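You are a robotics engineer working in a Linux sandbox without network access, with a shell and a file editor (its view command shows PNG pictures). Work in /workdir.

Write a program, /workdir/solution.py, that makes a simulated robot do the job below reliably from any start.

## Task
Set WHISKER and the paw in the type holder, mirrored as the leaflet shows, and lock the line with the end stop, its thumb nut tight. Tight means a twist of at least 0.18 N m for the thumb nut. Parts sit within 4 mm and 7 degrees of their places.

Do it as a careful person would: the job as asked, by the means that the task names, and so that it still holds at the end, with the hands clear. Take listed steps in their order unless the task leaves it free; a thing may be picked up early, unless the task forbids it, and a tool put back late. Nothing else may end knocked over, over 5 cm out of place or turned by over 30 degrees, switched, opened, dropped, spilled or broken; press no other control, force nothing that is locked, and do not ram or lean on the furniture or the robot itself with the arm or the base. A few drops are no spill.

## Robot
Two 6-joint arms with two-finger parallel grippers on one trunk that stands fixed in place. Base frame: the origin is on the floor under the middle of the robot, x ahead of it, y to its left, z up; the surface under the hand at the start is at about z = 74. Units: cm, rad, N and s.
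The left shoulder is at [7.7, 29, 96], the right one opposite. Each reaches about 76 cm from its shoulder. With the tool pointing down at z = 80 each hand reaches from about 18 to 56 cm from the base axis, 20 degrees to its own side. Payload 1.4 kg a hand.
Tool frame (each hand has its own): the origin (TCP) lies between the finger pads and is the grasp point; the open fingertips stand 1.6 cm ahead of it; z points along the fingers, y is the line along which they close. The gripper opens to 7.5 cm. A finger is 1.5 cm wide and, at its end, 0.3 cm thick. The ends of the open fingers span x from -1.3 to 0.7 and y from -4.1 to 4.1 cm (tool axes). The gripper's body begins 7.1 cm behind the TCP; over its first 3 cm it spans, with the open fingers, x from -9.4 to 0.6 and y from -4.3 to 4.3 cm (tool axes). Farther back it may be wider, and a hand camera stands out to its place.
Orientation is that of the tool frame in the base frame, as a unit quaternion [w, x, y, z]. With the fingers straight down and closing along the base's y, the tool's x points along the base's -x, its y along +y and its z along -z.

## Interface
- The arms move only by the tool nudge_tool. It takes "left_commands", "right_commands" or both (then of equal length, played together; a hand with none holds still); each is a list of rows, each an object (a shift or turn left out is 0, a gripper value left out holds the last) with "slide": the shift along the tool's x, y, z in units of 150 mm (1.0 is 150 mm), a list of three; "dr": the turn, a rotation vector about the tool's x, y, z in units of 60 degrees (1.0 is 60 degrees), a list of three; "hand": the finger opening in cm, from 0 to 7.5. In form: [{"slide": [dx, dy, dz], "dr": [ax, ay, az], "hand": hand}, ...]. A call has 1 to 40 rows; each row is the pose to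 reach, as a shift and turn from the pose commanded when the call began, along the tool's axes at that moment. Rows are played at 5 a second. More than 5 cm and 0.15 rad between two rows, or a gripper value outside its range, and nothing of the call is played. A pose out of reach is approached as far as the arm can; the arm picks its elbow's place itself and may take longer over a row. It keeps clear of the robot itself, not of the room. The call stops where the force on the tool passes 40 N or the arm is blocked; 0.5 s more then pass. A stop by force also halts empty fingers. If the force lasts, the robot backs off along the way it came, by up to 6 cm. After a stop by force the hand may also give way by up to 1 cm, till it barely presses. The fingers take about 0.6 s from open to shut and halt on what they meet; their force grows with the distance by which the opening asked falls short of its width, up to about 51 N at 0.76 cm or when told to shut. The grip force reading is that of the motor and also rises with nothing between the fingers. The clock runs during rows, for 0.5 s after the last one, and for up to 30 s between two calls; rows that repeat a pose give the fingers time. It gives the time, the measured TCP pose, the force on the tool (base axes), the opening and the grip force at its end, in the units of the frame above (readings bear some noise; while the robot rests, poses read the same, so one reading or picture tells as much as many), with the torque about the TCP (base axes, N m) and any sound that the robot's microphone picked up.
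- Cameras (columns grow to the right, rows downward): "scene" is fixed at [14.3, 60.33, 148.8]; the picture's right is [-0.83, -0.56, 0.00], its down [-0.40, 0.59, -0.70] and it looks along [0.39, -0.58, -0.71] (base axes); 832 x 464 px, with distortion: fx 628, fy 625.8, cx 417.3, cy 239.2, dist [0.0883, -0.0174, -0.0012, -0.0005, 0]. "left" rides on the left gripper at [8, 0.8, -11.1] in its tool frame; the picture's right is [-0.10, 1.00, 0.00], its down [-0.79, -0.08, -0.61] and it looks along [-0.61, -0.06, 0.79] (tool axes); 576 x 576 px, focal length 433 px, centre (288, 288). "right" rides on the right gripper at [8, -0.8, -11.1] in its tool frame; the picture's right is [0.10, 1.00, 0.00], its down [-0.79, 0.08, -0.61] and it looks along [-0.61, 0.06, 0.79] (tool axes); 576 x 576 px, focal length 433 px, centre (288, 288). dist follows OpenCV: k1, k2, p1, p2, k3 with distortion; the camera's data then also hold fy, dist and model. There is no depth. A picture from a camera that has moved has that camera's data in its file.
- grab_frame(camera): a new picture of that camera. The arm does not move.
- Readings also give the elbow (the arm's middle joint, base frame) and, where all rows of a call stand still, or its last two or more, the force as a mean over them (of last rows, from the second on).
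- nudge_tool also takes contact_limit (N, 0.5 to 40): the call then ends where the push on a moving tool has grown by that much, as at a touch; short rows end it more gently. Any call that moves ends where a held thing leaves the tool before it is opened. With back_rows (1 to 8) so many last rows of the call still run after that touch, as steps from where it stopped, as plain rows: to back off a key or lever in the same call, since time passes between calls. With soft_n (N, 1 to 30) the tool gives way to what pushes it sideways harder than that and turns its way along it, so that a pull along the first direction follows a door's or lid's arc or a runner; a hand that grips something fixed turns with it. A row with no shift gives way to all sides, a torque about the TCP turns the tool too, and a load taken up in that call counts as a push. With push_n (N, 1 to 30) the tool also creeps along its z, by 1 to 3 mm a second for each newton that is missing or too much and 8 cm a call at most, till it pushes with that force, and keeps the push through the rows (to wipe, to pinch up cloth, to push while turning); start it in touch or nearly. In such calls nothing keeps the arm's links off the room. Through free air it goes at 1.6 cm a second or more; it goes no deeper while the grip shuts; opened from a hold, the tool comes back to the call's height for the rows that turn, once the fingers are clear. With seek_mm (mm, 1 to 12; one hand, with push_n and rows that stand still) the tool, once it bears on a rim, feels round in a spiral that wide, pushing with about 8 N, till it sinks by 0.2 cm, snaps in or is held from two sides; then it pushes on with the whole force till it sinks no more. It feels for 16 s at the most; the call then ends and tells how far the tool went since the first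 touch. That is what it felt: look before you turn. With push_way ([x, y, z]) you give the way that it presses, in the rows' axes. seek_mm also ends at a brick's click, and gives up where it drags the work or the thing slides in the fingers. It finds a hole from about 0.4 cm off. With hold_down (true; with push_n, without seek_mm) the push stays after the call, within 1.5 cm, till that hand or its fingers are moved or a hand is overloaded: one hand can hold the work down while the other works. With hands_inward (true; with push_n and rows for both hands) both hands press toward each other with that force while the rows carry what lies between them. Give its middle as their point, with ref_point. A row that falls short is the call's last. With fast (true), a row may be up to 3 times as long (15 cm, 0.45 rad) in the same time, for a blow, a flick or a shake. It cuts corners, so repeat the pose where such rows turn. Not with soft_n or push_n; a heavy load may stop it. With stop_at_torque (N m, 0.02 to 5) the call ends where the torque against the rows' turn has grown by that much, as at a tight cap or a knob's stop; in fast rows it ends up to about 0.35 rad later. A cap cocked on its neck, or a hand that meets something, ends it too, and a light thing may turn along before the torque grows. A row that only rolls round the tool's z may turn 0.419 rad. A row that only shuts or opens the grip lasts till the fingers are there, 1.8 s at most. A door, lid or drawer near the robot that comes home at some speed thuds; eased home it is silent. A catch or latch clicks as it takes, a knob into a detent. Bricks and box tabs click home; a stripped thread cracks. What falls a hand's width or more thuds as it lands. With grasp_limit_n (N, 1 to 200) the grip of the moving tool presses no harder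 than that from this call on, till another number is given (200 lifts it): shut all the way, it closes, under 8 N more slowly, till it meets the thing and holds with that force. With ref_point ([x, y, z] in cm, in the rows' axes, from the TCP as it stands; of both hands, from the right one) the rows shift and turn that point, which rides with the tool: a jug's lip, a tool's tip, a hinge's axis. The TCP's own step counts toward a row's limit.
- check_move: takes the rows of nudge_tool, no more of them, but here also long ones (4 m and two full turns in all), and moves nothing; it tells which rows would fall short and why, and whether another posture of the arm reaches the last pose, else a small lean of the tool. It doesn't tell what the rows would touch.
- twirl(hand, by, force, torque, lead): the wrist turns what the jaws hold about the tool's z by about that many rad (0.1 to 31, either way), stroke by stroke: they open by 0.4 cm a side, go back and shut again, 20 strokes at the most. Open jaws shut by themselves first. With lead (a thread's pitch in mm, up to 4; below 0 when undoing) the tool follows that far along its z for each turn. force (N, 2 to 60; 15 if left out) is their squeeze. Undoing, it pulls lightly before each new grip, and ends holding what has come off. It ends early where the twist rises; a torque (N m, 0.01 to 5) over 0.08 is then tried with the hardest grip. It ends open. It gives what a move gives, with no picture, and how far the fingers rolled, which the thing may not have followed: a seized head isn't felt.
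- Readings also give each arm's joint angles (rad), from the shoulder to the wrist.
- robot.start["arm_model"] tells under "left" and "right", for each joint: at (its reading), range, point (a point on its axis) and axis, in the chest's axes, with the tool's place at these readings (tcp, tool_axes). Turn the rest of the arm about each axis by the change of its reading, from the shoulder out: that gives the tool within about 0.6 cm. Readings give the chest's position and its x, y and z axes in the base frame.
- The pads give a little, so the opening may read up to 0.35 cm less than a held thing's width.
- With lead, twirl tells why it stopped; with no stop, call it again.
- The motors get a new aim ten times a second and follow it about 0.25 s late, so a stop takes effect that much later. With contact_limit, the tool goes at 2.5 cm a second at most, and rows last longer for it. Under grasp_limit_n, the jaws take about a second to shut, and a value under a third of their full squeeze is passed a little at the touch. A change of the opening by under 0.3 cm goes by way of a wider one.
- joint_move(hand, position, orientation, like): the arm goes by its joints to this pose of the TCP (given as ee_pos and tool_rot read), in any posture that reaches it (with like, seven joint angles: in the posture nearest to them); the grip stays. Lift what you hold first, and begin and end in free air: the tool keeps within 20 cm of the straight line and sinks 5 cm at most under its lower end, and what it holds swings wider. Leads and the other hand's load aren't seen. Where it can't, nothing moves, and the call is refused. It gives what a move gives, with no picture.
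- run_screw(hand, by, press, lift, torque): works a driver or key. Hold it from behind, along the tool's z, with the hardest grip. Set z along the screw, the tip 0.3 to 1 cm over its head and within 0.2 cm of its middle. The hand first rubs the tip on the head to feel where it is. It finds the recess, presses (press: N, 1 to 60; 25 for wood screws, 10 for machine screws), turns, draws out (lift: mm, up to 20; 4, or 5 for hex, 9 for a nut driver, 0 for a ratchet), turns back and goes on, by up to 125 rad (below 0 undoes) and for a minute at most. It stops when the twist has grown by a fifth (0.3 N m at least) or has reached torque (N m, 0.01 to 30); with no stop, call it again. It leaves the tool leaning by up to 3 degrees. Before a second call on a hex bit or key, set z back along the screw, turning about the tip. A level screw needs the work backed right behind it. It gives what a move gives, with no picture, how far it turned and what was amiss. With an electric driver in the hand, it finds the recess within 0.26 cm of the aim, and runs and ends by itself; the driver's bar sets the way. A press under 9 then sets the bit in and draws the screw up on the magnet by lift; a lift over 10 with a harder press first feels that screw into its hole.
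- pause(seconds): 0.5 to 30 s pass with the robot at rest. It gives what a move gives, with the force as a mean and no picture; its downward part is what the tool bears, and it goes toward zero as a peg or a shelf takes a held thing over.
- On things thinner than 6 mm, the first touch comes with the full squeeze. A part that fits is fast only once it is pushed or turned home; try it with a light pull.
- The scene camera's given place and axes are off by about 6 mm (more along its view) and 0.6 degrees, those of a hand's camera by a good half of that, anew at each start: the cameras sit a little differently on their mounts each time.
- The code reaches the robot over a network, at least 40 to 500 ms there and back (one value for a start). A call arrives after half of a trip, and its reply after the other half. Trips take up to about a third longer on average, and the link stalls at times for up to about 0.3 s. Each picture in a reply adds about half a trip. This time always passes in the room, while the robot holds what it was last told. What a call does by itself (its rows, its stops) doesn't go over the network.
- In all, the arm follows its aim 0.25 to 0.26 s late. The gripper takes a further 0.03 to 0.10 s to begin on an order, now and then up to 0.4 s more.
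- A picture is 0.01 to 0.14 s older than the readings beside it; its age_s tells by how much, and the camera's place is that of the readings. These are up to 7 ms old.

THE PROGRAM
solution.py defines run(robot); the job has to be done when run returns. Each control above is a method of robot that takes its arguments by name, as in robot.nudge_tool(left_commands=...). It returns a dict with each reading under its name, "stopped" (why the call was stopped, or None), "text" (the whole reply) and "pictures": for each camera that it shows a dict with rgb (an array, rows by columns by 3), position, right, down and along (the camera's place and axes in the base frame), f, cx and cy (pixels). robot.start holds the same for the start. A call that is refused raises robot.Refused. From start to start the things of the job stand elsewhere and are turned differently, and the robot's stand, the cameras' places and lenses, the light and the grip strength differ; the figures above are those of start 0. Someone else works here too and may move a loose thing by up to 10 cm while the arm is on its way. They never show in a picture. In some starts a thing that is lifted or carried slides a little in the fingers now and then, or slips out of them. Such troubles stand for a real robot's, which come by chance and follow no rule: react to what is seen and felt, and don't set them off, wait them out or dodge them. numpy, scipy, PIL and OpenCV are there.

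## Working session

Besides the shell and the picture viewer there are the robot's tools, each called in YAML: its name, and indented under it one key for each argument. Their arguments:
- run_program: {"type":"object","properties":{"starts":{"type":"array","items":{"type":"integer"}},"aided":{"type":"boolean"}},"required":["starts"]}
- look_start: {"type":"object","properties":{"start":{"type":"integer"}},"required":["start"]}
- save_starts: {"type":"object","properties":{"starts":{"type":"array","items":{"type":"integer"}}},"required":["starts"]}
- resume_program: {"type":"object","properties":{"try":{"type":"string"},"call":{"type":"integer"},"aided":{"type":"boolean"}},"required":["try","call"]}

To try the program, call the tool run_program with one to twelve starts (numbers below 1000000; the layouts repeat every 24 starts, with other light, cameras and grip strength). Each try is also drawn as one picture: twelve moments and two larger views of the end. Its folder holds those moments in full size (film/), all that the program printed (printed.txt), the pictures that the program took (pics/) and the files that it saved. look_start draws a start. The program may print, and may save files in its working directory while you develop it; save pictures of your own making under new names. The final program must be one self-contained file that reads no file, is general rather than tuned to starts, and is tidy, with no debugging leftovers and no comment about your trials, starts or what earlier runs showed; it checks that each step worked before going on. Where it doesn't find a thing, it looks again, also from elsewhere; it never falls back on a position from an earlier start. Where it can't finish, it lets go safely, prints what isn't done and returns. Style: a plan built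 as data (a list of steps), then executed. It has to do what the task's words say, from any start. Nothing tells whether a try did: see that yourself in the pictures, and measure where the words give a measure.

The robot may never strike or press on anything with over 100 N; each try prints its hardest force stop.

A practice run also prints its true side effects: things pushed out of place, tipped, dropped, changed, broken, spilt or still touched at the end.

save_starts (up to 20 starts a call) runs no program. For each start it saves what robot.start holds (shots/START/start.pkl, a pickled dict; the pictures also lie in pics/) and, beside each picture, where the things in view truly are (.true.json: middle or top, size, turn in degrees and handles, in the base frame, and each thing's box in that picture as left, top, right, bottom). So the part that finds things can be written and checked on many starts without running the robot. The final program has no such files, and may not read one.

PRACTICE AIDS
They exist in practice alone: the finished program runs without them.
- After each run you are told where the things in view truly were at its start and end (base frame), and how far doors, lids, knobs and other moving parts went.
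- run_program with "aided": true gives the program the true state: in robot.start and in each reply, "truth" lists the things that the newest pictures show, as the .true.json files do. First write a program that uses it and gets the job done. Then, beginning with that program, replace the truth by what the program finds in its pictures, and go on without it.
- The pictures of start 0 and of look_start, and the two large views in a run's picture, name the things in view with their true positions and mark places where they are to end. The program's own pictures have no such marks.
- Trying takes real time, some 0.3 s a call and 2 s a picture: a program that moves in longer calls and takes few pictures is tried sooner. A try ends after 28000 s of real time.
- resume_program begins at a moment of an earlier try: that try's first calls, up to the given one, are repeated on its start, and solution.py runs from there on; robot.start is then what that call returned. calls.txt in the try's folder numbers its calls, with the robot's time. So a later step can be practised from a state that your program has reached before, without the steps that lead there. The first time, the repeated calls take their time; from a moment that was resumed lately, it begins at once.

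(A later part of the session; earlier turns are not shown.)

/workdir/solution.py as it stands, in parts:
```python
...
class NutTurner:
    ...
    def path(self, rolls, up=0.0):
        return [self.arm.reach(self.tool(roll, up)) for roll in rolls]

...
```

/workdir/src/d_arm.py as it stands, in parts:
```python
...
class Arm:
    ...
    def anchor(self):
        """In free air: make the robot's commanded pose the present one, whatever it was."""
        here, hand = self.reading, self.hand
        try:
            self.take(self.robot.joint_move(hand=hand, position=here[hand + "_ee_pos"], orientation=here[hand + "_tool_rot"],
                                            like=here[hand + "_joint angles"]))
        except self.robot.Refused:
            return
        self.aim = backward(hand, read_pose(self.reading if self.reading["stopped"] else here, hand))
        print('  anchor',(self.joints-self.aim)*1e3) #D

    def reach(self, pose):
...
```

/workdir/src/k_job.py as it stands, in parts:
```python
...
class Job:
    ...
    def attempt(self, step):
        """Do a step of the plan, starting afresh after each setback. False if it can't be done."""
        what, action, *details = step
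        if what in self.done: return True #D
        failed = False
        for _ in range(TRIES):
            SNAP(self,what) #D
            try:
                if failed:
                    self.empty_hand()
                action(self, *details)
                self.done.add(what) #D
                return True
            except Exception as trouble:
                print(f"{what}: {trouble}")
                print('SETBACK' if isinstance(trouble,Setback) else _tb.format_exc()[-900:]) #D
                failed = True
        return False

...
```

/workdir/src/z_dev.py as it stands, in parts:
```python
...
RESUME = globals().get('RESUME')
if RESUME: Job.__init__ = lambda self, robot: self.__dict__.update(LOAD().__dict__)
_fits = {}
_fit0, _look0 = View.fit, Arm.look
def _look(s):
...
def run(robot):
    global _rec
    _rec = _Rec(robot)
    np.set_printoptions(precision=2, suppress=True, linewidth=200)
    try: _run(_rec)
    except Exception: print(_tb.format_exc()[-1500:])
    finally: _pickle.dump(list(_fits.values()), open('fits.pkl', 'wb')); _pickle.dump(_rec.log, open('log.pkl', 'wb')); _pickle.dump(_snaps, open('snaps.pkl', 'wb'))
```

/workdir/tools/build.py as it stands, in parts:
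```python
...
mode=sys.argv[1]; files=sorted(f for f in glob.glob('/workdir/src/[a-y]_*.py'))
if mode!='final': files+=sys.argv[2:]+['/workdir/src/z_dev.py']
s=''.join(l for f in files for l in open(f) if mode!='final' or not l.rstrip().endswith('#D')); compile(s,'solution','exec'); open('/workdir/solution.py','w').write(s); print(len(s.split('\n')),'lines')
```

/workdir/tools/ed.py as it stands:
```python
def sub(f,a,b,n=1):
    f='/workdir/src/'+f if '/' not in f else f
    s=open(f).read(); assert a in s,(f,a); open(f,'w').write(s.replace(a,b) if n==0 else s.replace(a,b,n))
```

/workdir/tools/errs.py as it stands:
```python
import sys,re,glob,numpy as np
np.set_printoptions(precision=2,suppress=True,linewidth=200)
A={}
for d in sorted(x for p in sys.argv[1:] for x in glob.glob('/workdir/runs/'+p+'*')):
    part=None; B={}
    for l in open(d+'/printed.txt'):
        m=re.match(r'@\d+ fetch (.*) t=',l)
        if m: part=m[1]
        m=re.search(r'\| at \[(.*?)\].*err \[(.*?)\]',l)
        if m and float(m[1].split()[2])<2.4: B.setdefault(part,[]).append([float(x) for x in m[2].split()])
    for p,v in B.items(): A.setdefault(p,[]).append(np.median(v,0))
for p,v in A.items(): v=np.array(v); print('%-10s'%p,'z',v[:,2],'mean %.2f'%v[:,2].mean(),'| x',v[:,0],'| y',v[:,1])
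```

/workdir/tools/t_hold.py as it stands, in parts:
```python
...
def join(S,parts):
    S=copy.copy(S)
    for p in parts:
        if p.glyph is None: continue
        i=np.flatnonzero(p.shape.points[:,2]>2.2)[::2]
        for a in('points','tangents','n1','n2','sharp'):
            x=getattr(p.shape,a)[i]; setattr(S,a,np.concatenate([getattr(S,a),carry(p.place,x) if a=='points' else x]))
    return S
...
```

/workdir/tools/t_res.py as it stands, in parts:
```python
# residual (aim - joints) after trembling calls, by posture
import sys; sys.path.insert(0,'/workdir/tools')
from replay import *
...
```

run_program:
  starts: [48,49,50,53,54,56]
  aided: true

```text
start 48: the program ran to its end; ended at 172 s after 99 calls; force stops 0; side effects: none; picture: runs/034_start48/film.png
truly, at the start (base frame, cm): type holder middle [52.4, 11.4, 76.0], turned -118.0 degrees; brass w type middle [38.2, 17.8, 75.1], turned 130.0 degrees; brass h type middle [58.1, -6.3, 75.1], turned -51.0 degrees; brass i type middle [42.0, 2.5, 75.1], turned 142.0 degrees; brass s type middle [55.1, -2.3, 75.1], turned -60.0 degrees; brass k type middle [43.8, 31.7, 75.1], turned 6.0 degrees; brass e type middle [34.2, -5.9, 75.1], turned -112.0 degrees; brass r type middle [39.7, 25.1, 75.1], turned -81.0 degrees; brass paw type middle [45.1, -4.0, 75.1], turned -176.0 degrees; end stop middle [33.7, 0.1, 74.7], turned -111.0 degrees; thumb nut middle [49.7, -8.7, 74.8], turned 34.0 degrees; collar middle [35.3, -22.8, 74.8], turned 110.0 degrees; purse middle [43.1, -22.8, 74.9], turned -86.0 degrees; key case middle [50.4, -22.8, 74.9], turned -95.0 degrees; order box right front ear middle [38.0, -37.7, 74.1], turned to -0.0 degrees (shut 90.0, open 0.0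); order box inner wall middle [49.8, -31.9, 74.1], turned to -0.0 degrees (shut 90.0, open 0.0)
truly, at the end (base frame, cm): type holder middle [50.1, 18.1, 76.0], turned -95.0 degrees; brass h type middle [58.1, -6.3, 75.1], turned -51.0 degrees; brass s type middle [55.1, -2.3, 75.1], turned -60.0 degrees; brass k type middle [43.8, 31.7, 75.1], turned 6.0 degrees; brass e type middle [34.2, -5.9, 75.1], turned -112.0 degrees; brass r type middle [39.7, 25.1, 75.1], turned -81.0 degrees; end stop middle [33.7, 0.1, 74.7], turned -111.0 degrees; order box right front ear middle [38.0, -37.7, 74.1], turned to -0.0 degrees (shut 90.0, open 0.0); order box right side middle [38.0, -48.9, 74.1], turned to 0.0 degrees (shut 90.0, open 0.0); collar middle [35.3, -22.8, 74.8], turned 110.0 degrees; black leather ring middle [44.8, 39.0, 74.6], turned -90.0 degrees; order box right back ear middle [38.0, -60.0, 74.1], turned to 0.0 degrees (shut 90.0, open 0.0); purse middle [43.1, -22.8, 74.9], turned -86.0 degrees; order box front wall middle [49.8, -37.7, 74.1], turned to -0.0 degrees (shut 90.0, open 0.0); order box wall top middle [49.8, -34.8, 74.1], turned to -0.0 degrees (shut 90.0, open 0.0); order box inner wall middle [49.8, -31.9, 74.1], turned to -0.0 degrees (shut 90.0, open 0.0)
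truly, parts that move: order box right front ear turns from 90 (shut) to 0 (open) degrees: -0 at the start, -0 to -0 on the way, -0 at the end; order box inner wall turns from 90 (shut) to 0 (open) degrees: -0 at the start, -0 to -0 on the way, -0 at the end; order box right side turns from 90 (shut) to 0 (open) degrees: 0 at the start, 0 to 0 on the way, 0 at the end; order box right back ear turns from 90 (shut) to 0 (open) degrees: 0 at the start, 0 to 0 on the way, 0 at the end; order box front wall turns from 90 (shut) to 0 (open) degrees: -0 at the start, -0 to -0 on the way, -0 at the end; order box wall top turns from 90 (shut) to 0 (open) degrees: -0 at the start, -0 to -0 on the way, -0 at the end
y non-int of type 'numpy.bool'

@70 set the W type t=137
  anchor [-0.89  0.17 -0.15 -1.98 -0.05 -0.84]
@76 fetch W t=143
route W 0.8 n 0 left tilt 0 skew 0 q -180 [36.54 18.67] True
set the W type: can't multiply sequence by non-int of type 'numpy.bool'
Traceback (most recent call last):
  File "solution.py", line 1903, in attempt
    action(self, *details)
    ~~~~~~^^^^^^^^^^^^^^^^
  File "solution.py", line 1823, in set_type
    hold = self.fetch(name)
  File "solution.py", line 1812, in fetch
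    if self.move(part):
       ~~~~~~~~~^^^^^^
  File "solution.py", line 1793, in move
    self.hold.pick()
    ~~~~~~~~~~~~~~^^
  File "solution.py", line 1472, in pick
    self.find(0.9 if self.part.aloft else 2.0, self.part.aloft)
    ~~~~~~~~~^^^^^^^^^^^^^^^^^^^^^^^^^^^^^^^^^^^^^^^^^^^^^^^^^^
  File "solution.py", line 1428, in find
    others = [(self.bench.landmark, self.bench.holder)] * part.aloft
             ~~~~~~~~~~~~~~~~~~~~~~~~~~~~~~~~~~~~~~~~~~~^~~~~~~~~~~~
TypeError: can't multiply sequence by non-int of type 'numpy.bool'

@78 set the W type t=146
  anchor [-0.58 -0.14  1.77 -3.6  -0.04 -0.53]
@84 fetch W t=153
route W 0.8 n 0 left tilt 0 skew 0 q -180 [36.54 18.67] True
set the W type: can't multiply sequence by non-int of type 'numpy.bool'
Traceback (most recent call last):
  File "solution.py", line 1903, in attempt
    action(self, *details)
    ~~~~~~^^^^^^^^^^^^^^^^
  File "solution.py", line 1823, in set_type
    hold = self.fetch(name)
  File "solution.py", line 1812, in fetch
    if self.move(part):
       ~~~~~~~~~^^^^^^
  File "solution.py", line 1793, in move
    self.hold.pick()
    ~~~~~~~~~~~~~~^^
  File "solution.py", line 1472, in pick
    self.find(0.9 if self.part.aloft else 2.0, self.part.aloft)
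    ~~~~~~~~~^^^^^^^^^^^^^^^^^^^^^^^^^^^^^^^^^^^^^^^^^^^^^^^^^^
  File "solution.py", line 1428, in find
    others = [(self.bench.landmark, self.bench.holder)] * part.aloft
             ~~~~~~~~~~~~~~~~~~~~~~~~~~~~~~~~~~~~~~~~~~~^~~~~~~~~~~~
TypeError: can't multiply sequence by non-int of type 'numpy.bool'

  anchor [-1.06 -0.01  0.16 -2.15  0.    1.63]
  anchor [-0.05  0.7  -1.68  0.98 -0.   -0.05]
not done: set the W type
not done: set the H type
not done: set the I type
not done: set the S type
not done: set the K type
not done: set the E type
not done: set the R type
not done: set the paw type
not done: set the end stop over the stud
not done: put the thumb nut on the stud
not done: tighten the thumb nut
not done: check the line

start 49: the program ran to its end; ended at 153 s after 99 calls; force stops 0; side effects: none; picture: runs/034_start49/film.png
truly, at the start (base frame, cm): type holder middle [52.9, 16.1, 76.0], turned -91.0 degrees; brass w type middle [49.3, 2.9, 75.1], turned -19.0 degrees; brass h type middle [36.7, -7.5, 75.1], turned -163.0 degrees; brass i type middle [34.4, 36.1, 75.1], turned -55.0 degrees; brass s type middle [50.4, -0.9, 75.1], turned 117.0 degrees; brass k type middle [47.6, 30.0, 75.1], turned -16.0 degrees; brass e type middle [62.4, 8.8, 75.1], turned -170.0 degrees; brass r type middle [36.1, 17.9, 75.1], turned -171.0 degrees; brass paw type middle [32.0, 13.4, 75.1], turned -61.0 degrees; end stop middle [65.3, 15.3, 74.7], turned 39.0 degrees; thumb nut middle [31.9, -0.5, 74.8], turned -146.0 degrees; collar middle [35.3, -17.8, 74.8], turned 110.0 degrees; purse middle [43.1, -17.8, 74.9], turned -86.0 degrees; key case middle [50.4, -17.8, 74.9], turned -95.0 degrees; black leather ring middle [44.8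, 44.0, 74.6], turned -90.0 degrees; order box right front ear middle [38.0, -32.7, 74.1], turned to -0.0 degrees (shut 90.0, open 0.0)
truly, at the end (base frame, cm): type holder middle [43.7, 20.1, 76.0], turned -59.0 degrees; brass w type middle [49.3, 2.9, 75.1], turned -19.0 degrees; brass i type middle [34.4, 36.1, 75.1], turned -55.0 degrees; brass s type middle [50.4, -0.9, 75.1], turned 117.0 degrees; brass k type middle [47.6, 30.0, 75.1], turned -16.0 degrees; brass e type middle [62.4, 8.8, 75.1], turned -170.0 degrees; brass r type middle [36.1, 17.9, 75.1], turned -171.0 degrees; end stop middle [65.3, 15.3, 74.7], turned 39.0 degrees; thumb nut middle [31.9, -0.5, 74.8], turned -146.0 degrees; order box right side middle [38.0, -43.9, 74.1], turned to 0.0 degrees (shut 90.0, open 0.0); order box right front ear middle [38.0, -32.7, 74.1], turned to -0.0 degrees (shut 90.0, open 0.0); black leather ring middle [44.8, 44.0, 74.6], turned -90.0 degrees; order box right back ear middle [38.0, -55.0, 74.1], turned to 0.0 degrees (shut 90.0, open 0.0); collar middle [35.3, -17.8, 74.8], turned 110.0 degrees; order box middle [49.8, -43.9, 74.1], turned 180.0 degrees; order box front wall middle [49.8, -32.7, 74.1], turned to -0.0 degrees (shut 90.0, open 0.0)
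truly, parts that move: order box right front ear turns from 90 (shut) to 0 (open) degrees: -0 at the start, -0 to -0 on the way, -0 at the end; order box inner wall turns from 90 (shut) to 0 (open) degrees: -0 at the start, -0 to -0 on the way, -0 at the end; order box right side turns from 90 (shut) to 0 (open) degrees: 0 at the start, 0 to 0 on the way, 0 at the end; order box right back ear turns from 90 (shut) to 0 (open) degrees: 0 at the start, 0 to 0 on the way, 0 at the end; order box front wall turns from 90 (shut) to 0 (open) degrees: -0 at the start, -0 to -0 on the way, -0 at the end
ce by non-int of type 'numpy.bool'

@70 set the W type t=123
  anchor [-0.51  1.43 -1.32  1.64 -0.99 -0.26]
@76 fetch W t=129
route W 2.5 n 0 left tilt 15 skew 0 q 0 [48.36  1.91] True
set the W type: can't multiply sequence by non-int of type 'numpy.bool'
Traceback (most recent call last):
  File "solution.py", line 1903, in attempt
    action(self, *details)
    ~~~~~~^^^^^^^^^^^^^^^^
  File "solution.py", line 1823, in set_type
    hold = self.fetch(name)
  File "solution.py", line 1812, in fetch
    if self.move(part):
       ~~~~~~~~~^^^^^^
  File "solution.py", line 1793, in move
    self.hold.pick()
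    ~~~~~~~~~~~~~~^^
  File "solution.py", line 1472, in pick
    self.find(0.9 if self.part.aloft else 2.0, self.part.aloft)
    ~~~~~~~~~^^^^^^^^^^^^^^^^^^^^^^^^^^^^^^^^^^^^^^^^^^^^^^^^^^
  File "solution.py", line 1428, in find
    others = [(self.bench.landmark, self.bench.holder)] * part.aloft
             ~~~~~~~~~~~~~~~~~~~~~~~~~~~~~~~~~~~~~~~~~~~^~~~~~~~~~~~
TypeError: can't multiply sequence by non-int of type 'numpy.bool'

@78 set the W type t=131
  anchor [ 0.35 -0.27  1.99 -0.88  1.91  0.06]
@84 fetch W t=137
route W 2.5 n 0 left tilt 15 skew 0 q 0 [48.36  1.91] True
set the W type: can't multiply sequence by non-int of type 'numpy.bool'
Traceback (most recent call last):
  File "solution.py", line 1903, in attempt
    action(self, *details)
    ~~~~~~^^^^^^^^^^^^^^^^
  File "solution.py", line 1823, in set_type
    hold = self.fetch(name)
  File "solution.py", line 1812, in fetch
    if self.move(part):
       ~~~~~~~~~^^^^^^
  File "solution.py", line 1793, in move
    self.hold.pick()
    ~~~~~~~~~~~~~~^^
  File "solution.py", line 1472, in pick
    self.find(0.9 if self.part.aloft else 2.0, self.part.aloft)
    ~~~~~~~~~^^^^^^^^^^^^^^^^^^^^^^^^^^^^^^^^^^^^^^^^^^^^^^^^^^
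  File "solution.py", line 1428, in find
    others = [(self.bench.landmark, self.bench.holder)] * part.aloft
             ~~~~~~~~~~~~~~~~~~~~~~~~~~~~~~~~~~~~~~~~~~~^~~~~~~~~~~~
TypeError: can't multiply sequence by non-int of type 'numpy.bool'

  anchor [ 0.07 -0.27  1.58 -0.48  1.81 -0.22]
  anchor [ 0.46 -0.1   0.97 -0.88 -0.06 -1.53]
not done: set the W type
not done: set the H type
not done: set the I type
not done: set the S type
not done: set the K type
not done: set the E type
not done: set the R type
not done: set the paw type
not done: set the end stop over the stud
not done: put the thumb nut on the stud
not done: tighten the thumb nut
not done: check the line

start 50: the program ran to its end; ended at 241 s after 108 calls; force stops 0; side effects: none; picture: runs/034_start50/film.png
truly, at the start (base frame, cm): type holder middle [53.7, -9.7, 76.0], turned -85.0 degrees; brass w type middle [46.6, 20.0, 75.1], turned -87.0 degrees; brass h type middle [37.2, -14.1, 75.1], turned -49.0 degrees; brass i type middle [36.5, 10.4, 75.1], turned -90.0 degrees; brass s type middle [33.2, -12.9, 75.1], turned 63.0 degrees; brass k type middle [27.2, 5.8, 75.1], turned 42.0 degrees; brass e type middle [40.1, 21.7, 75.1], turned 37.0 degrees; brass r type middle [57.7, 21.8, 75.1], turned 176.0 degrees; brass paw type middle [38.1, 2.8, 75.1], turned 113.0 degrees; end stop middle [30.2, 25.1, 74.7], turned -92.0 degrees; thumb nut middle [36.1, -5.6, 74.8], turned 128.0 degrees; collar middle [30.3, -27.8, 74.8], turned 110.0 degrees; purse middle [38.1, -27.8, 74.9], turned -86.0 degrees; key case middle [45.4, -27.8, 74.9], turned -95.0 degrees; black leather ring middle [39.8, 34.0, 74.6], turned -90.0 degrees; steel pommel middle [47.3, 33.5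, 74.6], turned -90.0 degrees
truly, at the end (base frame, cm): type holder middle [46.3, -7.1, 76.0], turned -50.0 degrees; brass w type middle [46.6, 20.0, 75.1], turned -87.0 degrees; brass h type middle [37.2, -14.1, 75.1], turned -49.0 degrees; brass s type middle [33.2, -12.9, 75.1], turned 63.0 degrees; brass k type middle [27.2, 5.8, 75.1], turned 42.0 degrees; brass e type middle [40.1, 21.7, 75.1], turned 37.0 degrees; brass r type middle [57.7, 21.8, 75.1], turned 176.0 degrees; brass paw type middle [38.1, 2.8, 75.1], turned 113.0 degrees; thumb nut middle [36.1, -5.6, 74.8], turned 128.0 degrees; order box right front ear middle [33.0, -42.7, 74.1], turned to -0.0 degrees (shut 90.0, open 0.0); collar middle [30.3, -27.8, 74.8], turned 110.0 degrees; red leather ring middle [39.8, 40.5, 74.6], turned -90.0 degrees; order box right side middle [33.0, -53.9, 74.1], turned to 0.0 degrees (shut 90.0, open 0.0); purse middle [38.1, -27.8, 74.9], turned -86.0 degrees; order box wall top middle [44.8, -39.8, 74.1], turned to -0.0 degrees (shut 90.0, open 0.0); order box inner wall middle [44.8, -36.9, 74.1], turned to -0.0 degrees (shut 90.0, open 0.0)
truly, parts that move: order box right front ear turns from 90 (shut) to 0 (open) degrees: -0 at the start, -0 to -0 on the way, -0 at the end; order box right side turns from 90 (shut) to 0 (open) degrees: 0 at the start, 0 to 0 on the way, 0 at the end; order box wall top turns from 90 (shut) to 0 (open) degrees: -0 at the start, -0 to -0 on the way, -0 at the end; order box inner wall turns from 90 (shut) to 0 (open) degrees: -0 at the start, -0 to -0 on the way, -0 at the end
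 'numpy.bool'

@74 set the W type t=169
  anchor [-0.44 -0.06  0.53 -0.48 -0.02 -0.44]
@81 fetch W t=182
route W 5.3 n 25 left tilt 0 skew 0 q -180 [44.85 19.02] [30.47  3.37]
set the W type: can't multiply sequence by non-int of type 'numpy.bool'
Traceback (most recent call last):
  File "solution.py", line 1903, in attempt
    action(self, *details)
    ~~~~~~^^^^^^^^^^^^^^^^
  File "solution.py", line 1823, in set_type
    hold = self.fetch(name)
  File "solution.py", line 1812, in fetch
    if self.move(part):
       ~~~~~~~~~^^^^^^
  File "solution.py", line 1793, in move
    self.hold.pick()
    ~~~~~~~~~~~~~~^^
  File "solution.py", line 1472, in pick
    self.find(0.9 if self.part.aloft else 2.0, self.part.aloft)
    ~~~~~~~~~^^^^^^^^^^^^^^^^^^^^^^^^^^^^^^^^^^^^^^^^^^^^^^^^^^
  File "solution.py", line 1428, in find
    others = [(self.bench.landmark, self.bench.holder)] * part.aloft
             ~~~~~~~~~~~~~~~~~~~~~~~~~~~~~~~~~~~~~~~~~~~^~~~~~~~~~~~
TypeError: can't multiply sequence by non-int of type 'numpy.bool'

@84 set the W type t=191
  anchor [-0.49 -0.02  0.04 -0.05  0.03  0.93]
@91 fetch W t=205
route W 5.0 n 21 left tilt 0 skew 0 q 0 [44.85 19.02] [32.39 -0.06]
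set the W type: can't multiply sequence by non-int of type 'numpy.bool'
Traceback (most recent call last):
  File "solution.py", line 1903, in attempt
    action(self, *details)
    ~~~~~~^^^^^^^^^^^^^^^^
  File "solution.py", line 1823, in set_type
    hold = self.fetch(name)
  File "solution.py", line 1812, in fetch
    if self.move(part):
       ~~~~~~~~~^^^^^^
  File "solution.py", line 1793, in move
    self.hold.pick()
    ~~~~~~~~~~~~~~^^
  File "solution.py", line 1472, in pick
    self.find(0.9 if self.part.aloft else 2.0, self.part.aloft)
    ~~~~~~~~~^^^^^^^^^^^^^^^^^^^^^^^^^^^^^^^^^^^^^^^^^^^^^^^^^^
  File "solution.py", line 1428, in find
    others = [(self.bench.landmark, self.bench.holder)] * part.aloft
             ~~~~~~~~~~~~~~~~~~~~~~~~~~~~~~~~~~~~~~~~~~~^~~~~~~~~~~~
TypeError: can't multiply sequence by non-int of type 'numpy.bool'

  anchor [ 0.56 -1.57  3.26 -4.3   1.11  0.5 ]
  anchor [ 0.06  3.18  3.32  3.14 -2.56  0.22]
not done: set the W type
not done: set the H type
not done: set the I type
not done: set the S type
not done: set the K type
not done: set the E type
not done: set the R type
not done: set the paw type
not done: set the end stop over the stud
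not done: put the thumb nut on the stud
not done: tighten the thumb nut
not done: check the line

start 53: the program ran to its end; ended at 139 s after 81 calls; force stops 0; side effects: none; picture: runs/034_start53/film.png
truly, at the start (base frame, cm): type holder middle [46.4, 32.0, 76.0], turned 178.0 degrees; brass w type middle [40.6, 16.3, 75.1], turned -35.0 degrees; brass h type middle [44.7, 2.7, 75.1], turned -6.0 degrees; brass i type middle [40.8, 47.5, 75.1], turned -80.0 degrees; brass s type middle [44.3, 21.7, 75.1], turned 141.0 degrees; brass k type middle [32.0, 12.0, 75.1], turned 107.0 degrees; brass e type middle [62.4, 6.0, 75.1], turned 11.0 degrees; brass r type middle [32.1, 34.2, 75.1], turned -84.0 degrees; brass paw type middle [62.6, 22.6, 75.1], turned -117.0 degrees; end stop middle [35.7, 41.4, 74.7], turned 22.0 degrees; thumb nut middle [58.9, 11.4, 74.8], turned 120.0 degrees; collar middle [35.3, -12.8, 74.8], turned 110.0 degrees; purse middle [43.1, -12.8, 74.9], turned -86.0 degrees; key case middle [50.4, -12.8, 74.9], turned -95.0 degrees; order box right front ear middle [38.0, -27.7, 74.1], turned to -0.0 degrees (shut 90.0, open 0.0); black leather ring middle [44.8, 49.0, 74.6], turned -90.0 degrees
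truly, at the end (base frame, cm): type holder middle [46.4, 32.0, 76.0], turned 178.0 degrees; brass i type middle [40.8, 47.5, 75.1], turned -80.0 degrees; brass s type middle [44.3, 21.7, 75.1], turned 141.0 degrees; brass k type middle [32.0, 12.0, 75.1], turned 107.0 degrees; brass r type middle [32.1, 34.2, 75.1], turned -84.0 degrees; brass paw type middle [62.6, 22.6, 75.1], turned -117.0 degrees; end stop middle [35.7, 41.4, 74.7], turned 22.0 degrees; thumb nut middle [58.9, 11.4, 74.8], turned 120.0 degrees; order box right side middle [38.0, -38.9, 74.1], turned to 0.0 degrees (shut 90.0, open 0.0); black leather ring middle [37.3, 55.5, 74.6], turned -90.0 degrees; order box right back ear middle [38.0, -50.0, 74.1], turned to 0.0 degrees (shut 90.0, open 0.0); order box right front ear middle [38.0, -27.7, 74.1], turned to -0.0 degrees (shut 90.0, open 0.0); black leather ring middle [44.8, 49.0, 74.6], turned -90.0 degrees; red leather ring middle [44.8, 55.5, 74.6], turned -90.0 degrees; order box right lid wing middle [38.9, -61.2, 74.1], turned to 0.0 degrees (shut 90.0, open 0.0); order box middle [49.8, -38.9, 74.1], turned 180.0 degrees
truly, parts that move: order box right front ear turns from 90 (shut) to 0 (open) degrees: -0 at the start, -0 to -0 on the way, -0 at the end; order box inner wall turns from 90 (shut) to 0 (open) degrees: -0 at the start, -0 to -0 on the way, -0 at the end; order box right side turns from 90 (shut) to 0 (open) degrees: 0 at the start, 0 to 0 on the way, 0 at the end; order box right lid wing turns from 90 (shut) to 0 (open) degrees: 0 at the start, 0 to 0 on the way, 0 at the end; order box right back ear turns from 90 (shut) to 0 (open) degrees: 0 at the start, 0 to 0 on the way, 0 at the end
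q -90 [31.73 33.89] [37.41  4.74]
set the W type: can't multiply sequence by non-int of type 'numpy.bool'
Traceback (most recent call last):
  File "solution.py", line 1903, in attempt
    action(self, *details)
    ~~~~~~^^^^^^^^^^^^^^^^
  File "solution.py", line 1823, in set_type
    hold = self.fetch(name)
  File "solution.py", line 1815, in fetch
    self.move(plan[2][0], plan[1])
    ~~~~~~~~~^^^^^^^^^^^^^^^^^^^^^
  File "solution.py", line 1793, in move
    self.hold.pick()
    ~~~~~~~~~~~~~~^^
  File "solution.py", line 1472, in pick
    self.find(0.9 if self.part.aloft else 2.0, self.part.aloft)
    ~~~~~~~~~^^^^^^^^^^^^^^^^^^^^^^^^^^^^^^^^^^^^^^^^^^^^^^^^^^
  File "solution.py", line 1428, in find
    others = [(self.bench.landmark, self.bench.holder)] * part.aloft
             ~~~~~~~~~~~~~~~~~~~~~~~~~~~~~~~~~~~~~~~~~~~^~~~~~~~~~~~
TypeError: can't multiply sequence by non-int of type 'numpy.bool'

@60 set the W type t=110
  anchor [-0.11  2.11 -1.96 -0.16  0.   -0.11]
@66 fetch W t=117
course strain 4.2 -> 0.0 cost 2.8 [53.7+31.6j 51.2+31.9j 49.4+32.8j] yaw 178 -178 span 48 ['R']
route R 4.8 n 9 left tilt 0 skew 0 q -180 [31.73 33.89] [41.8  9.1]
set the W type: can't multiply sequence by non-int of type 'numpy.bool'
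Traceback (most recent call last):
  File "solution.py", line 1903, in attempt
    action(self, *details)
    ~~~~~~^^^^^^^^^^^^^^^^
  File "solution.py", line 1823, in set_type
    hold = self.fetch(name)
  File "solution.py", line 1815, in fetch
    self.move(plan[2][0], plan[1])
    ~~~~~~~~~^^^^^^^^^^^^^^^^^^^^^
  File "solution.py", line 1793, in move
    self.hold.pick()
    ~~~~~~~~~~~~~~^^
  File "solution.py", line 1472, in pick
    self.find(0.9 if self.part.aloft else 2.0, self.part.aloft)
    ~~~~~~~~~^^^^^^^^^^^^^^^^^^^^^^^^^^^^^^^^^^^^^^^^^^^^^^^^^^
  File "solution.py", line 1428, in find
    others = [(self.bench.landmark, self.bench.holder)] * part.aloft
             ~~~~~~~~~~~~~~~~~~~~~~~~~~~~~~~~~~~~~~~~~~~^~~~~~~~~~~~
TypeError: can't multiply sequence by non-int of type 'numpy.bool'

  anchor [ 0.63  0.23  0.39 -2.38  0.93  3.46]
  anchor [-1.06  1.49 -1.87  2.38  0.06  0.93]
not done: set the W type
not done: set the H type
not done: set the I type
not done: set the S type
not done: set the K type
not done: set the E type
not done: set the R type
not done: set the paw type
not done: set the end stop over the stud
not done: put the thumb nut on the stud
not done: tighten the thumb nut
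not done: check the line

start 54: the program ran to its end; ended at 142 s after 83 calls; force stops 0; side effects: none; picture: runs/034_start54/film.png
truly, at the start (base frame, cm): type holder middle [58.2, 19.7, 76.0], turned -84.0 degrees; brass w type middle [50.8, 27.3, 75.1], turned -107.0 degrees; brass h type middle [59.4, 0.8, 75.1], turned 129.0 degrees; brass i type middle [41.7, 19.6, 75.1], turned 3.0 degrees; brass s type middle [42.1, 6.6, 75.1], turned -46.0 degrees; brass k type middle [44.2, 26.0, 75.1], turned -16.0 degrees; brass e type middle [54.4, 36.1, 75.1], turned -94.0 degrees; brass r type middle [46.2, 21.3, 75.1], turned -149.0 degrees; brass paw type middle [65.3, 4.3, 75.1], turned 65.0 degrees; end stop middle [61.5, 35.0, 74.7], turned 176.0 degrees; thumb nut middle [47.2, 15.5, 74.8], turned 40.0 degrees; collar middle [40.3, -12.8, 74.8], turned 110.0 degrees; black leather ring middle [42.3, 55.5, 74.6], turned -90.0 degrees; beige leather ring middle [43.8, 62.0, 74.6], turned -90.0 degrees; purse middle [48.1, -12.8, 74.9], turned -86.0 degrees; red leather ring middle [49.8, 55.5, 74.6], turned -90.0 degrees
truly, at the end (base frame, cm): type holder middle [58.2, 19.7, 76.0], turned -84.0 degrees; brass w type middle [50.8, 27.3, 75.1], turned -107.0 degrees; brass h type middle [59.4, 0.8, 75.1], turned 129.0 degrees; brass i type middle [41.7, 19.6, 75.1], turned 3.0 degrees; brass s type middle [42.1, 6.6, 75.1], turned -46.0 degrees; brass k type middle [44.2, 26.0, 75.1], turned -16.0 degrees; brass e type middle [54.4, 36.1, 75.1], turned -94.0 degrees; brass r type middle [46.2, 21.3, 75.1], turned -149.0 degrees; brass paw type middle [65.3, 4.3, 75.1], turned 65.0 degrees; end stop middle [61.5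, 35.0, 74.7], turned 176.0 degrees; thumb nut middle [47.2, 15.5, 74.8], turned 40.0 degrees; order box right side middle [43.0, -38.9, 74.1], turned to 0.0 degrees (shut 90.0, open 0.0); order box right back ear middle [43.0, -50.0, 74.1], turned to 0.0 degrees (shut 90.0, open 0.0); order box right front ear middle [43.0, -27.7, 74.1], turned to -0.0 degrees (shut 90.0, open 0.0); black leather ring middle [49.8, 49.0, 74.6], turned -90.0 degrees; order box right lid wing middle [43.9, -61.2, 74.1], turned to 0.0 degrees (shut 90.0, open 0.0)
truly, parts that move: order box right front ear turns from 90 (shut) to 0 (open) degrees: -0 at the start, -0 to -0 on the way, -0 at the end; order box inner wall turns from 90 (shut) to 0 (open) degrees: -0 at the start, -0 to -0 on the way, -0 at the end; order box right side turns from 90 (shut) to 0 (open) degrees: 0 at the start, 0 to 0 on the way, 0 at the end; order box right back ear turns from 90 (shut) to 0 (open) degrees: 0 at the start, 0 to 0 on the way, 0 at the end; order box right lid wing turns from 90 (shut) to 0 (open) degrees: 0 at the start, 0 to 0 on the way, 0 at the end
 [49.68 28.3 ] [37.91 14.39]
set the W type: can't multiply sequence by non-int of type 'numpy.bool'
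Traceback (most recent call last):
  File "solution.py", line 1903, in attempt
    action(self, *details)
    ~~~~~~^^^^^^^^^^^^^^^^
  File "solution.py", line 1823, in set_type
    hold = self.fetch(name)
  File "solution.py", line 1815, in fetch
    self.move(plan[2][0], plan[1])
    ~~~~~~~~~^^^^^^^^^^^^^^^^^^^^^
  File "solution.py", line 1793, in move
    self.hold.pick()
    ~~~~~~~~~~~~~~^^
  File "solution.py", line 1472, in pick
    self.find(0.9 if self.part.aloft else 2.0, self.part.aloft)
    ~~~~~~~~~^^^^^^^^^^^^^^^^^^^^^^^^^^^^^^^^^^^^^^^^^^^^^^^^^^
  File "solution.py", line 1428, in find
    others = [(self.bench.landmark, self.bench.holder)] * part.aloft
             ~~~~~~~~~~~~~~~~~~~~~~~~~~~~~~~~~~~~~~~~~~~^~~~~~~~~~~~
TypeError: can't multiply sequence by non-int of type 'numpy.bool'

@62 set the W type t=117
  anchor [ 0.57 -0.14  0.24 -0.18 -0.09 -1.75]
@68 fetch W t=123
course strain 8.7 -> 0.0 cost 6.8 [56.7+28.3j 48.2+30.2j 41.6+39.j ] yaw -84 -57 span 51 ['W', 'K']
route W 4.8 n 5 left tilt 0 skew 0 q -90 [49.68 28.3 ] [37.52 10.97]
set the W type: can't multiply sequence by non-int of type 'numpy.bool'
Traceback (most recent call last):
  File "solution.py", line 1903, in attempt
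    action(self, *details)
    ~~~~~~^^^^^^^^^^^^^^^^
  File "solution.py", line 1823, in set_type
    hold = self.fetch(name)
  File "solution.py", line 1815, in fetch
    self.move(plan[2][0], plan[1])
    ~~~~~~~~~^^^^^^^^^^^^^^^^^^^^^
  File "solution.py", line 1793, in move
    self.hold.pick()
    ~~~~~~~~~~~~~~^^
  File "solution.py", line 1472, in pick
    self.find(0.9 if self.part.aloft else 2.0, self.part.aloft)
    ~~~~~~~~~^^^^^^^^^^^^^^^^^^^^^^^^^^^^^^^^^^^^^^^^^^^^^^^^^^
  File "solution.py", line 1428, in find
    others = [(self.bench.landmark, self.bench.holder)] * part.aloft
             ~~~~~~~~~~~~~~~~~~~~~~~~~~~~~~~~~~~~~~~~~~~^~~~~~~~~~~~
TypeError: can't multiply sequence by non-int of type 'numpy.bool'

  anchor [ 0.43 -0.31  0.97 -0.68  0.05  0.43]
  anchor [-0.63  0.24 -0.44  0.22 -0.17 -0.61]
not done: set the W type
not done: set the H type
not done: set the I type
not done: set the S type
not done: set the K type
not done: set the E type
not done: set the R type
not done: set the paw type
not done: set the end stop over the stud
not done: put the thumb nut on the stud
not done: tighten the thumb nut
not done: check the line

start 56: the program ran to its end; ended at 168 s after 105 calls; force stops 0; side effects: none; picture: runs/034_start56/film.png
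truly, at the start (base frame, cm): type holder middle [53.8, 8.5, 76.0], turned 97.0 degrees; brass w type middle [44.6, 11.0, 75.1], turned -151.0 degrees; brass h type middle [64.4, -6.3, 75.1], turned 103.0 degrees; brass i type middle [52.3, 30.1, 75.1], turned 140.0 degrees; brass s type middle [37.3, 11.9, 75.1], turned 71.0 degrees; brass k type middle [32.3, 8.2, 75.1], turned -114.0 degrees; brass e type middle [59.3, 24.6, 75.1], turned 101.0 degrees; brass r type middle [38.7, 16.0, 75.1], turned 92.0 degrees; brass paw type middle [44.9, 1.3, 75.1], turned -74.0 degrees; end stop middle [40.0, 34.8, 74.7], turned -32.0 degrees; thumb nut middle [65.2, 5.8, 74.8], turned -90.0 degrees; beige leather ring middle [38.8, 57.0, 74.6], turned -90.0 degrees; black leather ring middle [37.3, 50.5, 74.6], turned -90.0 degrees; brown leather ring middle [38.8, 67.0, 74.6], turned -90.0 degrees; red leather ring middle [44.8, 50.5, 74.6], turned -90.0 degrees; collar middle [35.3, -17.8, 74.8], turned 110.0 degrees
truly, at the end (base frame, cm): type holder middle [53.8, 8.5, 76.0], turned 97.0 degrees; brass w type middle [44.6, 11.0, 75.1], turned -151.0 degrees; brass h type middle [64.4, -6.3, 75.1], turned 103.0 degrees; brass i type middle [52.3, 30.1, 75.1], turned 140.0 degrees; brass s type middle [37.3, 11.9, 75.1], turned 71.0 degrees; brass k type middle [32.3, 8.2, 75.1], turned -114.0 degrees; brass e type middle [59.3, 24.6, 75.1], turned 101.0 degrees; brass r type middle [38.7, 16.0, 75.1], turned 92.0 degrees; brass paw type middle [44.9, 1.3, 75.1], turned -74.0 degrees; end stop middle [40.0, 34.8, 74.7], turned -32.0 degrees; thumb nut middle [65.2, 5.8, 74.8], turned -90.0 degrees; order box right side middle [38.0, -43.9, 74.1], turned to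 0.0 degrees (shut 90.0, open 0.0); order box right front ear middle [38.0, -32.7, 74.1], turned to -0.0 degrees (shut 90.0, open 0.0); black leather ring middle [37.3, 50.5, 74.6], turned -90.0 degrees; order box right back ear middle [38.0, -55.0, 74.1], turned to 0.0 degrees (shut 90.0, open 0.0); black leather ring middle [44.8, 44.0, 74.6], turned -90.0 degrees
truly, parts that move: order box inner wall turns from 90 (shut) to 0 (open) degrees: -0 at the start, -0 to -0 on the way, -0 at the end; order box right side turns from 90 (shut) to 0 (open) degrees: 0 at the start, 0 to 0 on the way, 0 at the end; order box right back ear turns from 90 (shut) to 0 (open) degrees: 0 at the start, 0 to 0 on the way, 0 at the end; order box back wall turns from 90 (shut) to 0 (open) degrees: -0 at the start, -0 to -0 on the way, -0 at the end; order box right front ear turns from 90 (shut) to 0 (open) degrees: -0 at the start, -0 to -0 on the way, -0 at the end
w 0 q -90 [43.86 10.61] [38.72 26.34]
set the W type: can't multiply sequence by non-int of type 'numpy.bool'
Traceback (most recent call last):
  File "solution.py", line 1903, in attempt
    action(self, *details)
    ~~~~~~^^^^^^^^^^^^^^^^
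  File "solution.py", line 1823, in set_type
    hold = self.fetch(name)
  File "solution.py", line 1815, in fetch
    self.move(plan[2][0], plan[1])
    ~~~~~~~~~^^^^^^^^^^^^^^^^^^^^^
  File "solution.py", line 1793, in move
    self.hold.pick()
    ~~~~~~~~~~~~~~^^
  File "solution.py", line 1472, in pick
    self.find(0.9 if self.part.aloft else 2.0, self.part.aloft)
    ~~~~~~~~~^^^^^^^^^^^^^^^^^^^^^^^^^^^^^^^^^^^^^^^^^^^^^^^^^^
  File "solution.py", line 1428, in find
    others = [(self.bench.landmark, self.bench.holder)] * part.aloft
             ~~~~~~~~~~~~~~~~~~~~~~~~~~~~~~~~~~~~~~~~~~~^~~~~~~~~~~~
TypeError: can't multiply sequence by non-int of type 'numpy.bool'

@84 set the W type t=147
  anchor [-1.15  1.82 -3.1   3.28 -0.07 -1.15]
@90 fetch W t=152
course strain 12.6 -> 0.0 cost 4.3 [54.4+1.3j 54.6+6.9j 44. +9.j ] yaw 97 66 span 56 ['W']
route W 4.8 n 6 left tilt 0 skew 0 q -90 [43.86 10.61] [35.49 21.72]
set the W type: can't multiply sequence by non-int of type 'numpy.bool'
Traceback (most recent call last):
  File "solution.py", line 1903, in attempt
    action(self, *details)
    ~~~~~~^^^^^^^^^^^^^^^^
  File "solution.py", line 1823, in set_type
    hold = self.fetch(name)
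  File "solution.py", line 1815, in fetch
    self.move(plan[2][0], plan[1])
    ~~~~~~~~~^^^^^^^^^^^^^^^^^^^^^
  File "solution.py", line 1793, in move
    self.hold.pick()
    ~~~~~~~~~~~~~~^^
  File "solution.py", line 1472, in pick
    self.find(0.9 if self.part.aloft else 2.0, self.part.aloft)
    ~~~~~~~~~^^^^^^^^^^^^^^^^^^^^^^^^^^^^^^^^^^^^^^^^^^^^^^^^^^
  File "solution.py", line 1428, in find
    others = [(self.bench.landmark, self.bench.holder)] * part.aloft
             ~~~~~~~~~~~~~~~~~~~~~~~~~~~~~~~~~~~~~~~~~~~^~~~~~~~~~~~
TypeError: can't multiply sequence by non-int of type 'numpy.bool'

  anchor [-1.15 -0.21  0.79 -0.58 -0.07 -1.15]
  anchor [ 0.81 -0.79  1.4  -0.62  0.21  0.79]
not done: set the W type
not done: set the H type
not done: set the I type
not done: set the S type
not done: set the K type
not done: set the E type
not done: set the R type
not done: set the paw type
not done: set the end stop over the stud
not done: put the thumb nut on the stud
not done: tighten the thumb nut
not done: check the line
```

```bash
cd /workdir; cat > /tmp/e.py <<'E'
import sys; sys.path.insert(0,'/workdir/tools')
from ed import sub
sub('h_hold.py',"[(self.bench.landmark, self.bench.holder)] * part.aloft","[(self.bench.landmark, self.bench.holder)] if part.aloft else []")
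sub('k_job.py',"                print('SETBACK' if isinstance(trouble,Setback) else _tb.format_exc()[-900:]) #D\n","                TROUBLE(trouble) #D\n")
sub('z_dev.py',"_fits = {}\n","""import builtins as _b, time as _time
_short = []
def print(*a):
    with open('out.txt', 'a') as f: _b.print(*a, file=f)
    if str(a[0]).startswith(('done', 'leaving')) or str(a[0]).startswith('not done') and not any(s.startswith('not done') for s in _short): _short.append(' '.join(map(str, a)))
class _Bug(BaseException): pass
def TROUBLE(t):
    print('SETBACK'); _short.append('%d %s' % (len(_rec.log) - 1 + (RESUME[1] if RESUME else 0), t))
    if not isinstance(t, Setback): raise _Bug()
_fits = {}
""")
sub('z_dev.py',"    except Exception: print(_tb.format_exc()[-1500:])\n    finally: ","    except (Exception, _Bug): print(_tb.format_exc()); _short.append(_tb.format_exc()[-1200:])\n    finally: _b.print('; '.join(_short)); ")
sub('d_arm.py',"        print('  anchor',(self.joints-self.aim)*1e3) #D\n","")
sub('/workdir/tools/errs.py',"'/printed.txt'","'/out.txt'")
E
python3 /tmp/e.py; python3 tools/build.py dev; python3 -m pyflakes solution.py 2>&1 | head
```

```text
2020 lines
python3.13: No module named pyflakes
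```

run_program:
  starts: [48,49]
  aided: true

```text
start 48: the program ran to its end; ended at 999 s after 473 calls; force stops 0; side effects: none; picture: runs/035_start48/film.png
truly, at the start (base frame, cm): type holder middle [52.4, 11.4, 76.0], turned -118.0 degrees; brass w type middle [38.2, 17.8, 75.1], turned 130.0 degrees; brass h type middle [58.1, -6.3, 75.1], turned -51.0 degrees; brass i type middle [42.0, 2.5, 75.1], turned 142.0 degrees; brass s type middle [55.1, -2.3, 75.1], turned -60.0 degrees; brass k type middle [43.8, 31.7, 75.1], turned 6.0 degrees; brass e type middle [34.2, -5.9, 75.1], turned -112.0 degrees; brass r type middle [39.7, 25.1, 75.1], turned -81.0 degrees; brass paw type middle [45.1, -4.0, 75.1], turned -176.0 degrees; end stop middle [33.7, 0.1, 74.7], turned -111.0 degrees; thumb nut middle [49.7, -8.7, 74.8], turned 34.0 degrees; collar middle [35.3, -22.8, 74.8], turned 110.0 degrees; purse middle [43.1, -22.8, 74.9], turned -86.0 degrees; key case middle [50.4, -22.8, 74.9], turned -95.0 degrees; order box right front ear middle [38.0, -37.7, 74.1], turned to -0.0 degrees (shut 90.0, open 0.0); order box inner wall middle [49.8, -31.9, 74.1], turned to -0.0 degrees (shut 90.0, open 0.0)
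truly, at the end (base frame, cm): type holder middle [48.3, 19.2, 76.0], turned -85.0 degrees; brass w type middle [49.0, 12.1, 76.3], turned -85.0 degrees; brass h type middle [48.8, 14.0, 76.3], turned -85.0 degrees; brass i type middle [48.7, 15.4, 76.3], turned -85.0 degrees; brass s type middle [48.6, 16.6, 76.3], turned -85.0 degrees; brass k type middle [48.4, 18.1, 76.3], turned -84.0 degrees; brass e type middle [48.3, 19.6, 76.3], turned -84.0 degrees; brass r type middle [48.2, 21.0, 76.3], turned -84.0 degrees; brass paw type middle [48.0, 22.7, 76.3], turned -84.0 degrees; end stop middle [47.7, 26.1, 75.9], turned -84.0 degrees; thumb nut middle [47.6, 26.9, 77.4], turned 136.0 degrees; order box right front ear middle [38.0, -37.7, 74.1], turned to -0.0 degrees (shut 90.0, open 0.0); order box right side middle [38.0, -48.9, 74.1], turned to 0.0 degrees (shut 90.0, open 0.0); collar middle [35.3, -22.8, 74.8], turned 110.0 degrees; black leather ring middle [44.8, 39.0, 74.6], turned -90.0 degrees; order box right back ear middle [38.0, -60.0, 74.1], turned to 0.0 degrees (shut 90.0, open 0.0)
truly, parts that move: order box right front ear turns from 90 (shut) to 0 (open) degrees: -0 at the start, -0 to -0 on the way, -0 at the end; order box inner wall turns from 90 (shut) to 0 (open) degrees: -0 at the start, -0 to -0 on the way, -0 at the end; order box right side turns from 90 (shut) to 0 (open) degrees: 0 at the start, 0 to 0 on the way, 0 at the end; order box right back ear turns from 90 (shut) to 0 (open) degrees: 0 at the start, 0 to 0 on the way, 0 at the end; order box wall top turns from 90 (shut) to 0 (open) degrees: -0 at the start, -0 to -0 on the way, -0 at the end
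325 the thumb nut isn't where it was; done: the line is set and locked

start 49: the program ran to its end; ended at 987 s after 508 calls; force stops 0; side effects: none; picture: runs/035_start49/film.png
truly, at the start (base frame, cm): type holder middle [52.9, 16.1, 76.0], turned -91.0 degrees; brass w type middle [49.3, 2.9, 75.1], turned -19.0 degrees; brass h type middle [36.7, -7.5, 75.1], turned -163.0 degrees; brass i type middle [34.4, 36.1, 75.1], turned -55.0 degrees; brass s type middle [50.4, -0.9, 75.1], turned 117.0 degrees; brass k type middle [47.6, 30.0, 75.1], turned -16.0 degrees; brass e type middle [62.4, 8.8, 75.1], turned -170.0 degrees; brass r type middle [36.1, 17.9, 75.1], turned -171.0 degrees; brass paw type middle [32.0, 13.4, 75.1], turned -61.0 degrees; end stop middle [65.3, 15.3, 74.7], turned 39.0 degrees; thumb nut middle [31.9, -0.5, 74.8], turned -146.0 degrees; collar middle [35.3, -17.8, 74.8], turned 110.0 degrees; purse middle [43.1, -17.8, 74.9], turned -86.0 degrees; key case middle [50.4, -17.8, 74.9], turned -95.0 degrees; black leather ring middle [44.8, 44.0, 74.6], turned -90.0 degrees; order box right front ear middle [38.0, -32.7, 74.1], turned to -0.0 degrees (shut 90.0, open 0.0)
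truly, at the end (base frame, cm): type holder middle [43.8, 20.8, 76.0], turned -63.0 degrees; brass w type middle [47.1, 14.4, 76.3], turned -63.0 degrees; brass h type middle [46.2, 16.1, 76.3], turned 117.0 degrees; brass i type middle [45.6, 17.4, 76.3], turned -63.0 degrees; brass s type middle [45.0, 18.5, 76.3], turned 117.0 degrees; brass k type middle [44.4, 19.8, 76.3], turned -63.0 degrees; brass e type middle [43.6, 21.1, 76.3], turned -63.0 degrees; brass r type middle [43.0, 22.3, 76.3], turned -63.0 degrees; brass paw type middle [42.3, 23.9, 76.3], turned -63.0 degrees; end stop middle [40.7, 26.8, 75.9], turned -63.0 degrees; thumb nut middle [40.3, 27.6, 77.4], turned -116.0 degrees; order box right side middle [38.0, -43.9, 74.1], turned to 0.0 degrees (shut 90.0, open 0.0); order box right front ear middle [38.0, -32.7, 74.1], turned to -0.0 degrees (shut 90.0, open 0.0); black leather ring middle [44.8, 44.0, 74.6], turned -90.0 degrees; order box right back ear middle [38.0, -55.0, 74.1], turned to 0.0 degrees (shut 90.0, open 0.0); collar middle [35.3, -17.8, 74.8], turned 110.0 degrees
truly, parts that move: order box right front ear turns from 90 (shut) to 0 (open) degrees: -0 at the start, -0 to -0 on the way, -0 at the end; order box inner wall turns from 90 (shut) to 0 (open) degrees: -0 at the start, -0 to -0 on the way, -0 at the end; order box right side turns from 90 (shut) to 0 (open) degrees: 0 at the start, 0 to 0 on the way, 0 at the end; order box right back ear turns from 90 (shut) to 0 (open) degrees: 0 at the start, 0 to 0 on the way, 0 at the end; order box wall top turns from 90 (shut) to 0 (open) degrees: -0 at the start, -0 to -0 on the way, -0 at the end
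30 the holder isn't where it was; 484 the thumb nut isn't where it was; done: the line is set and locked
```

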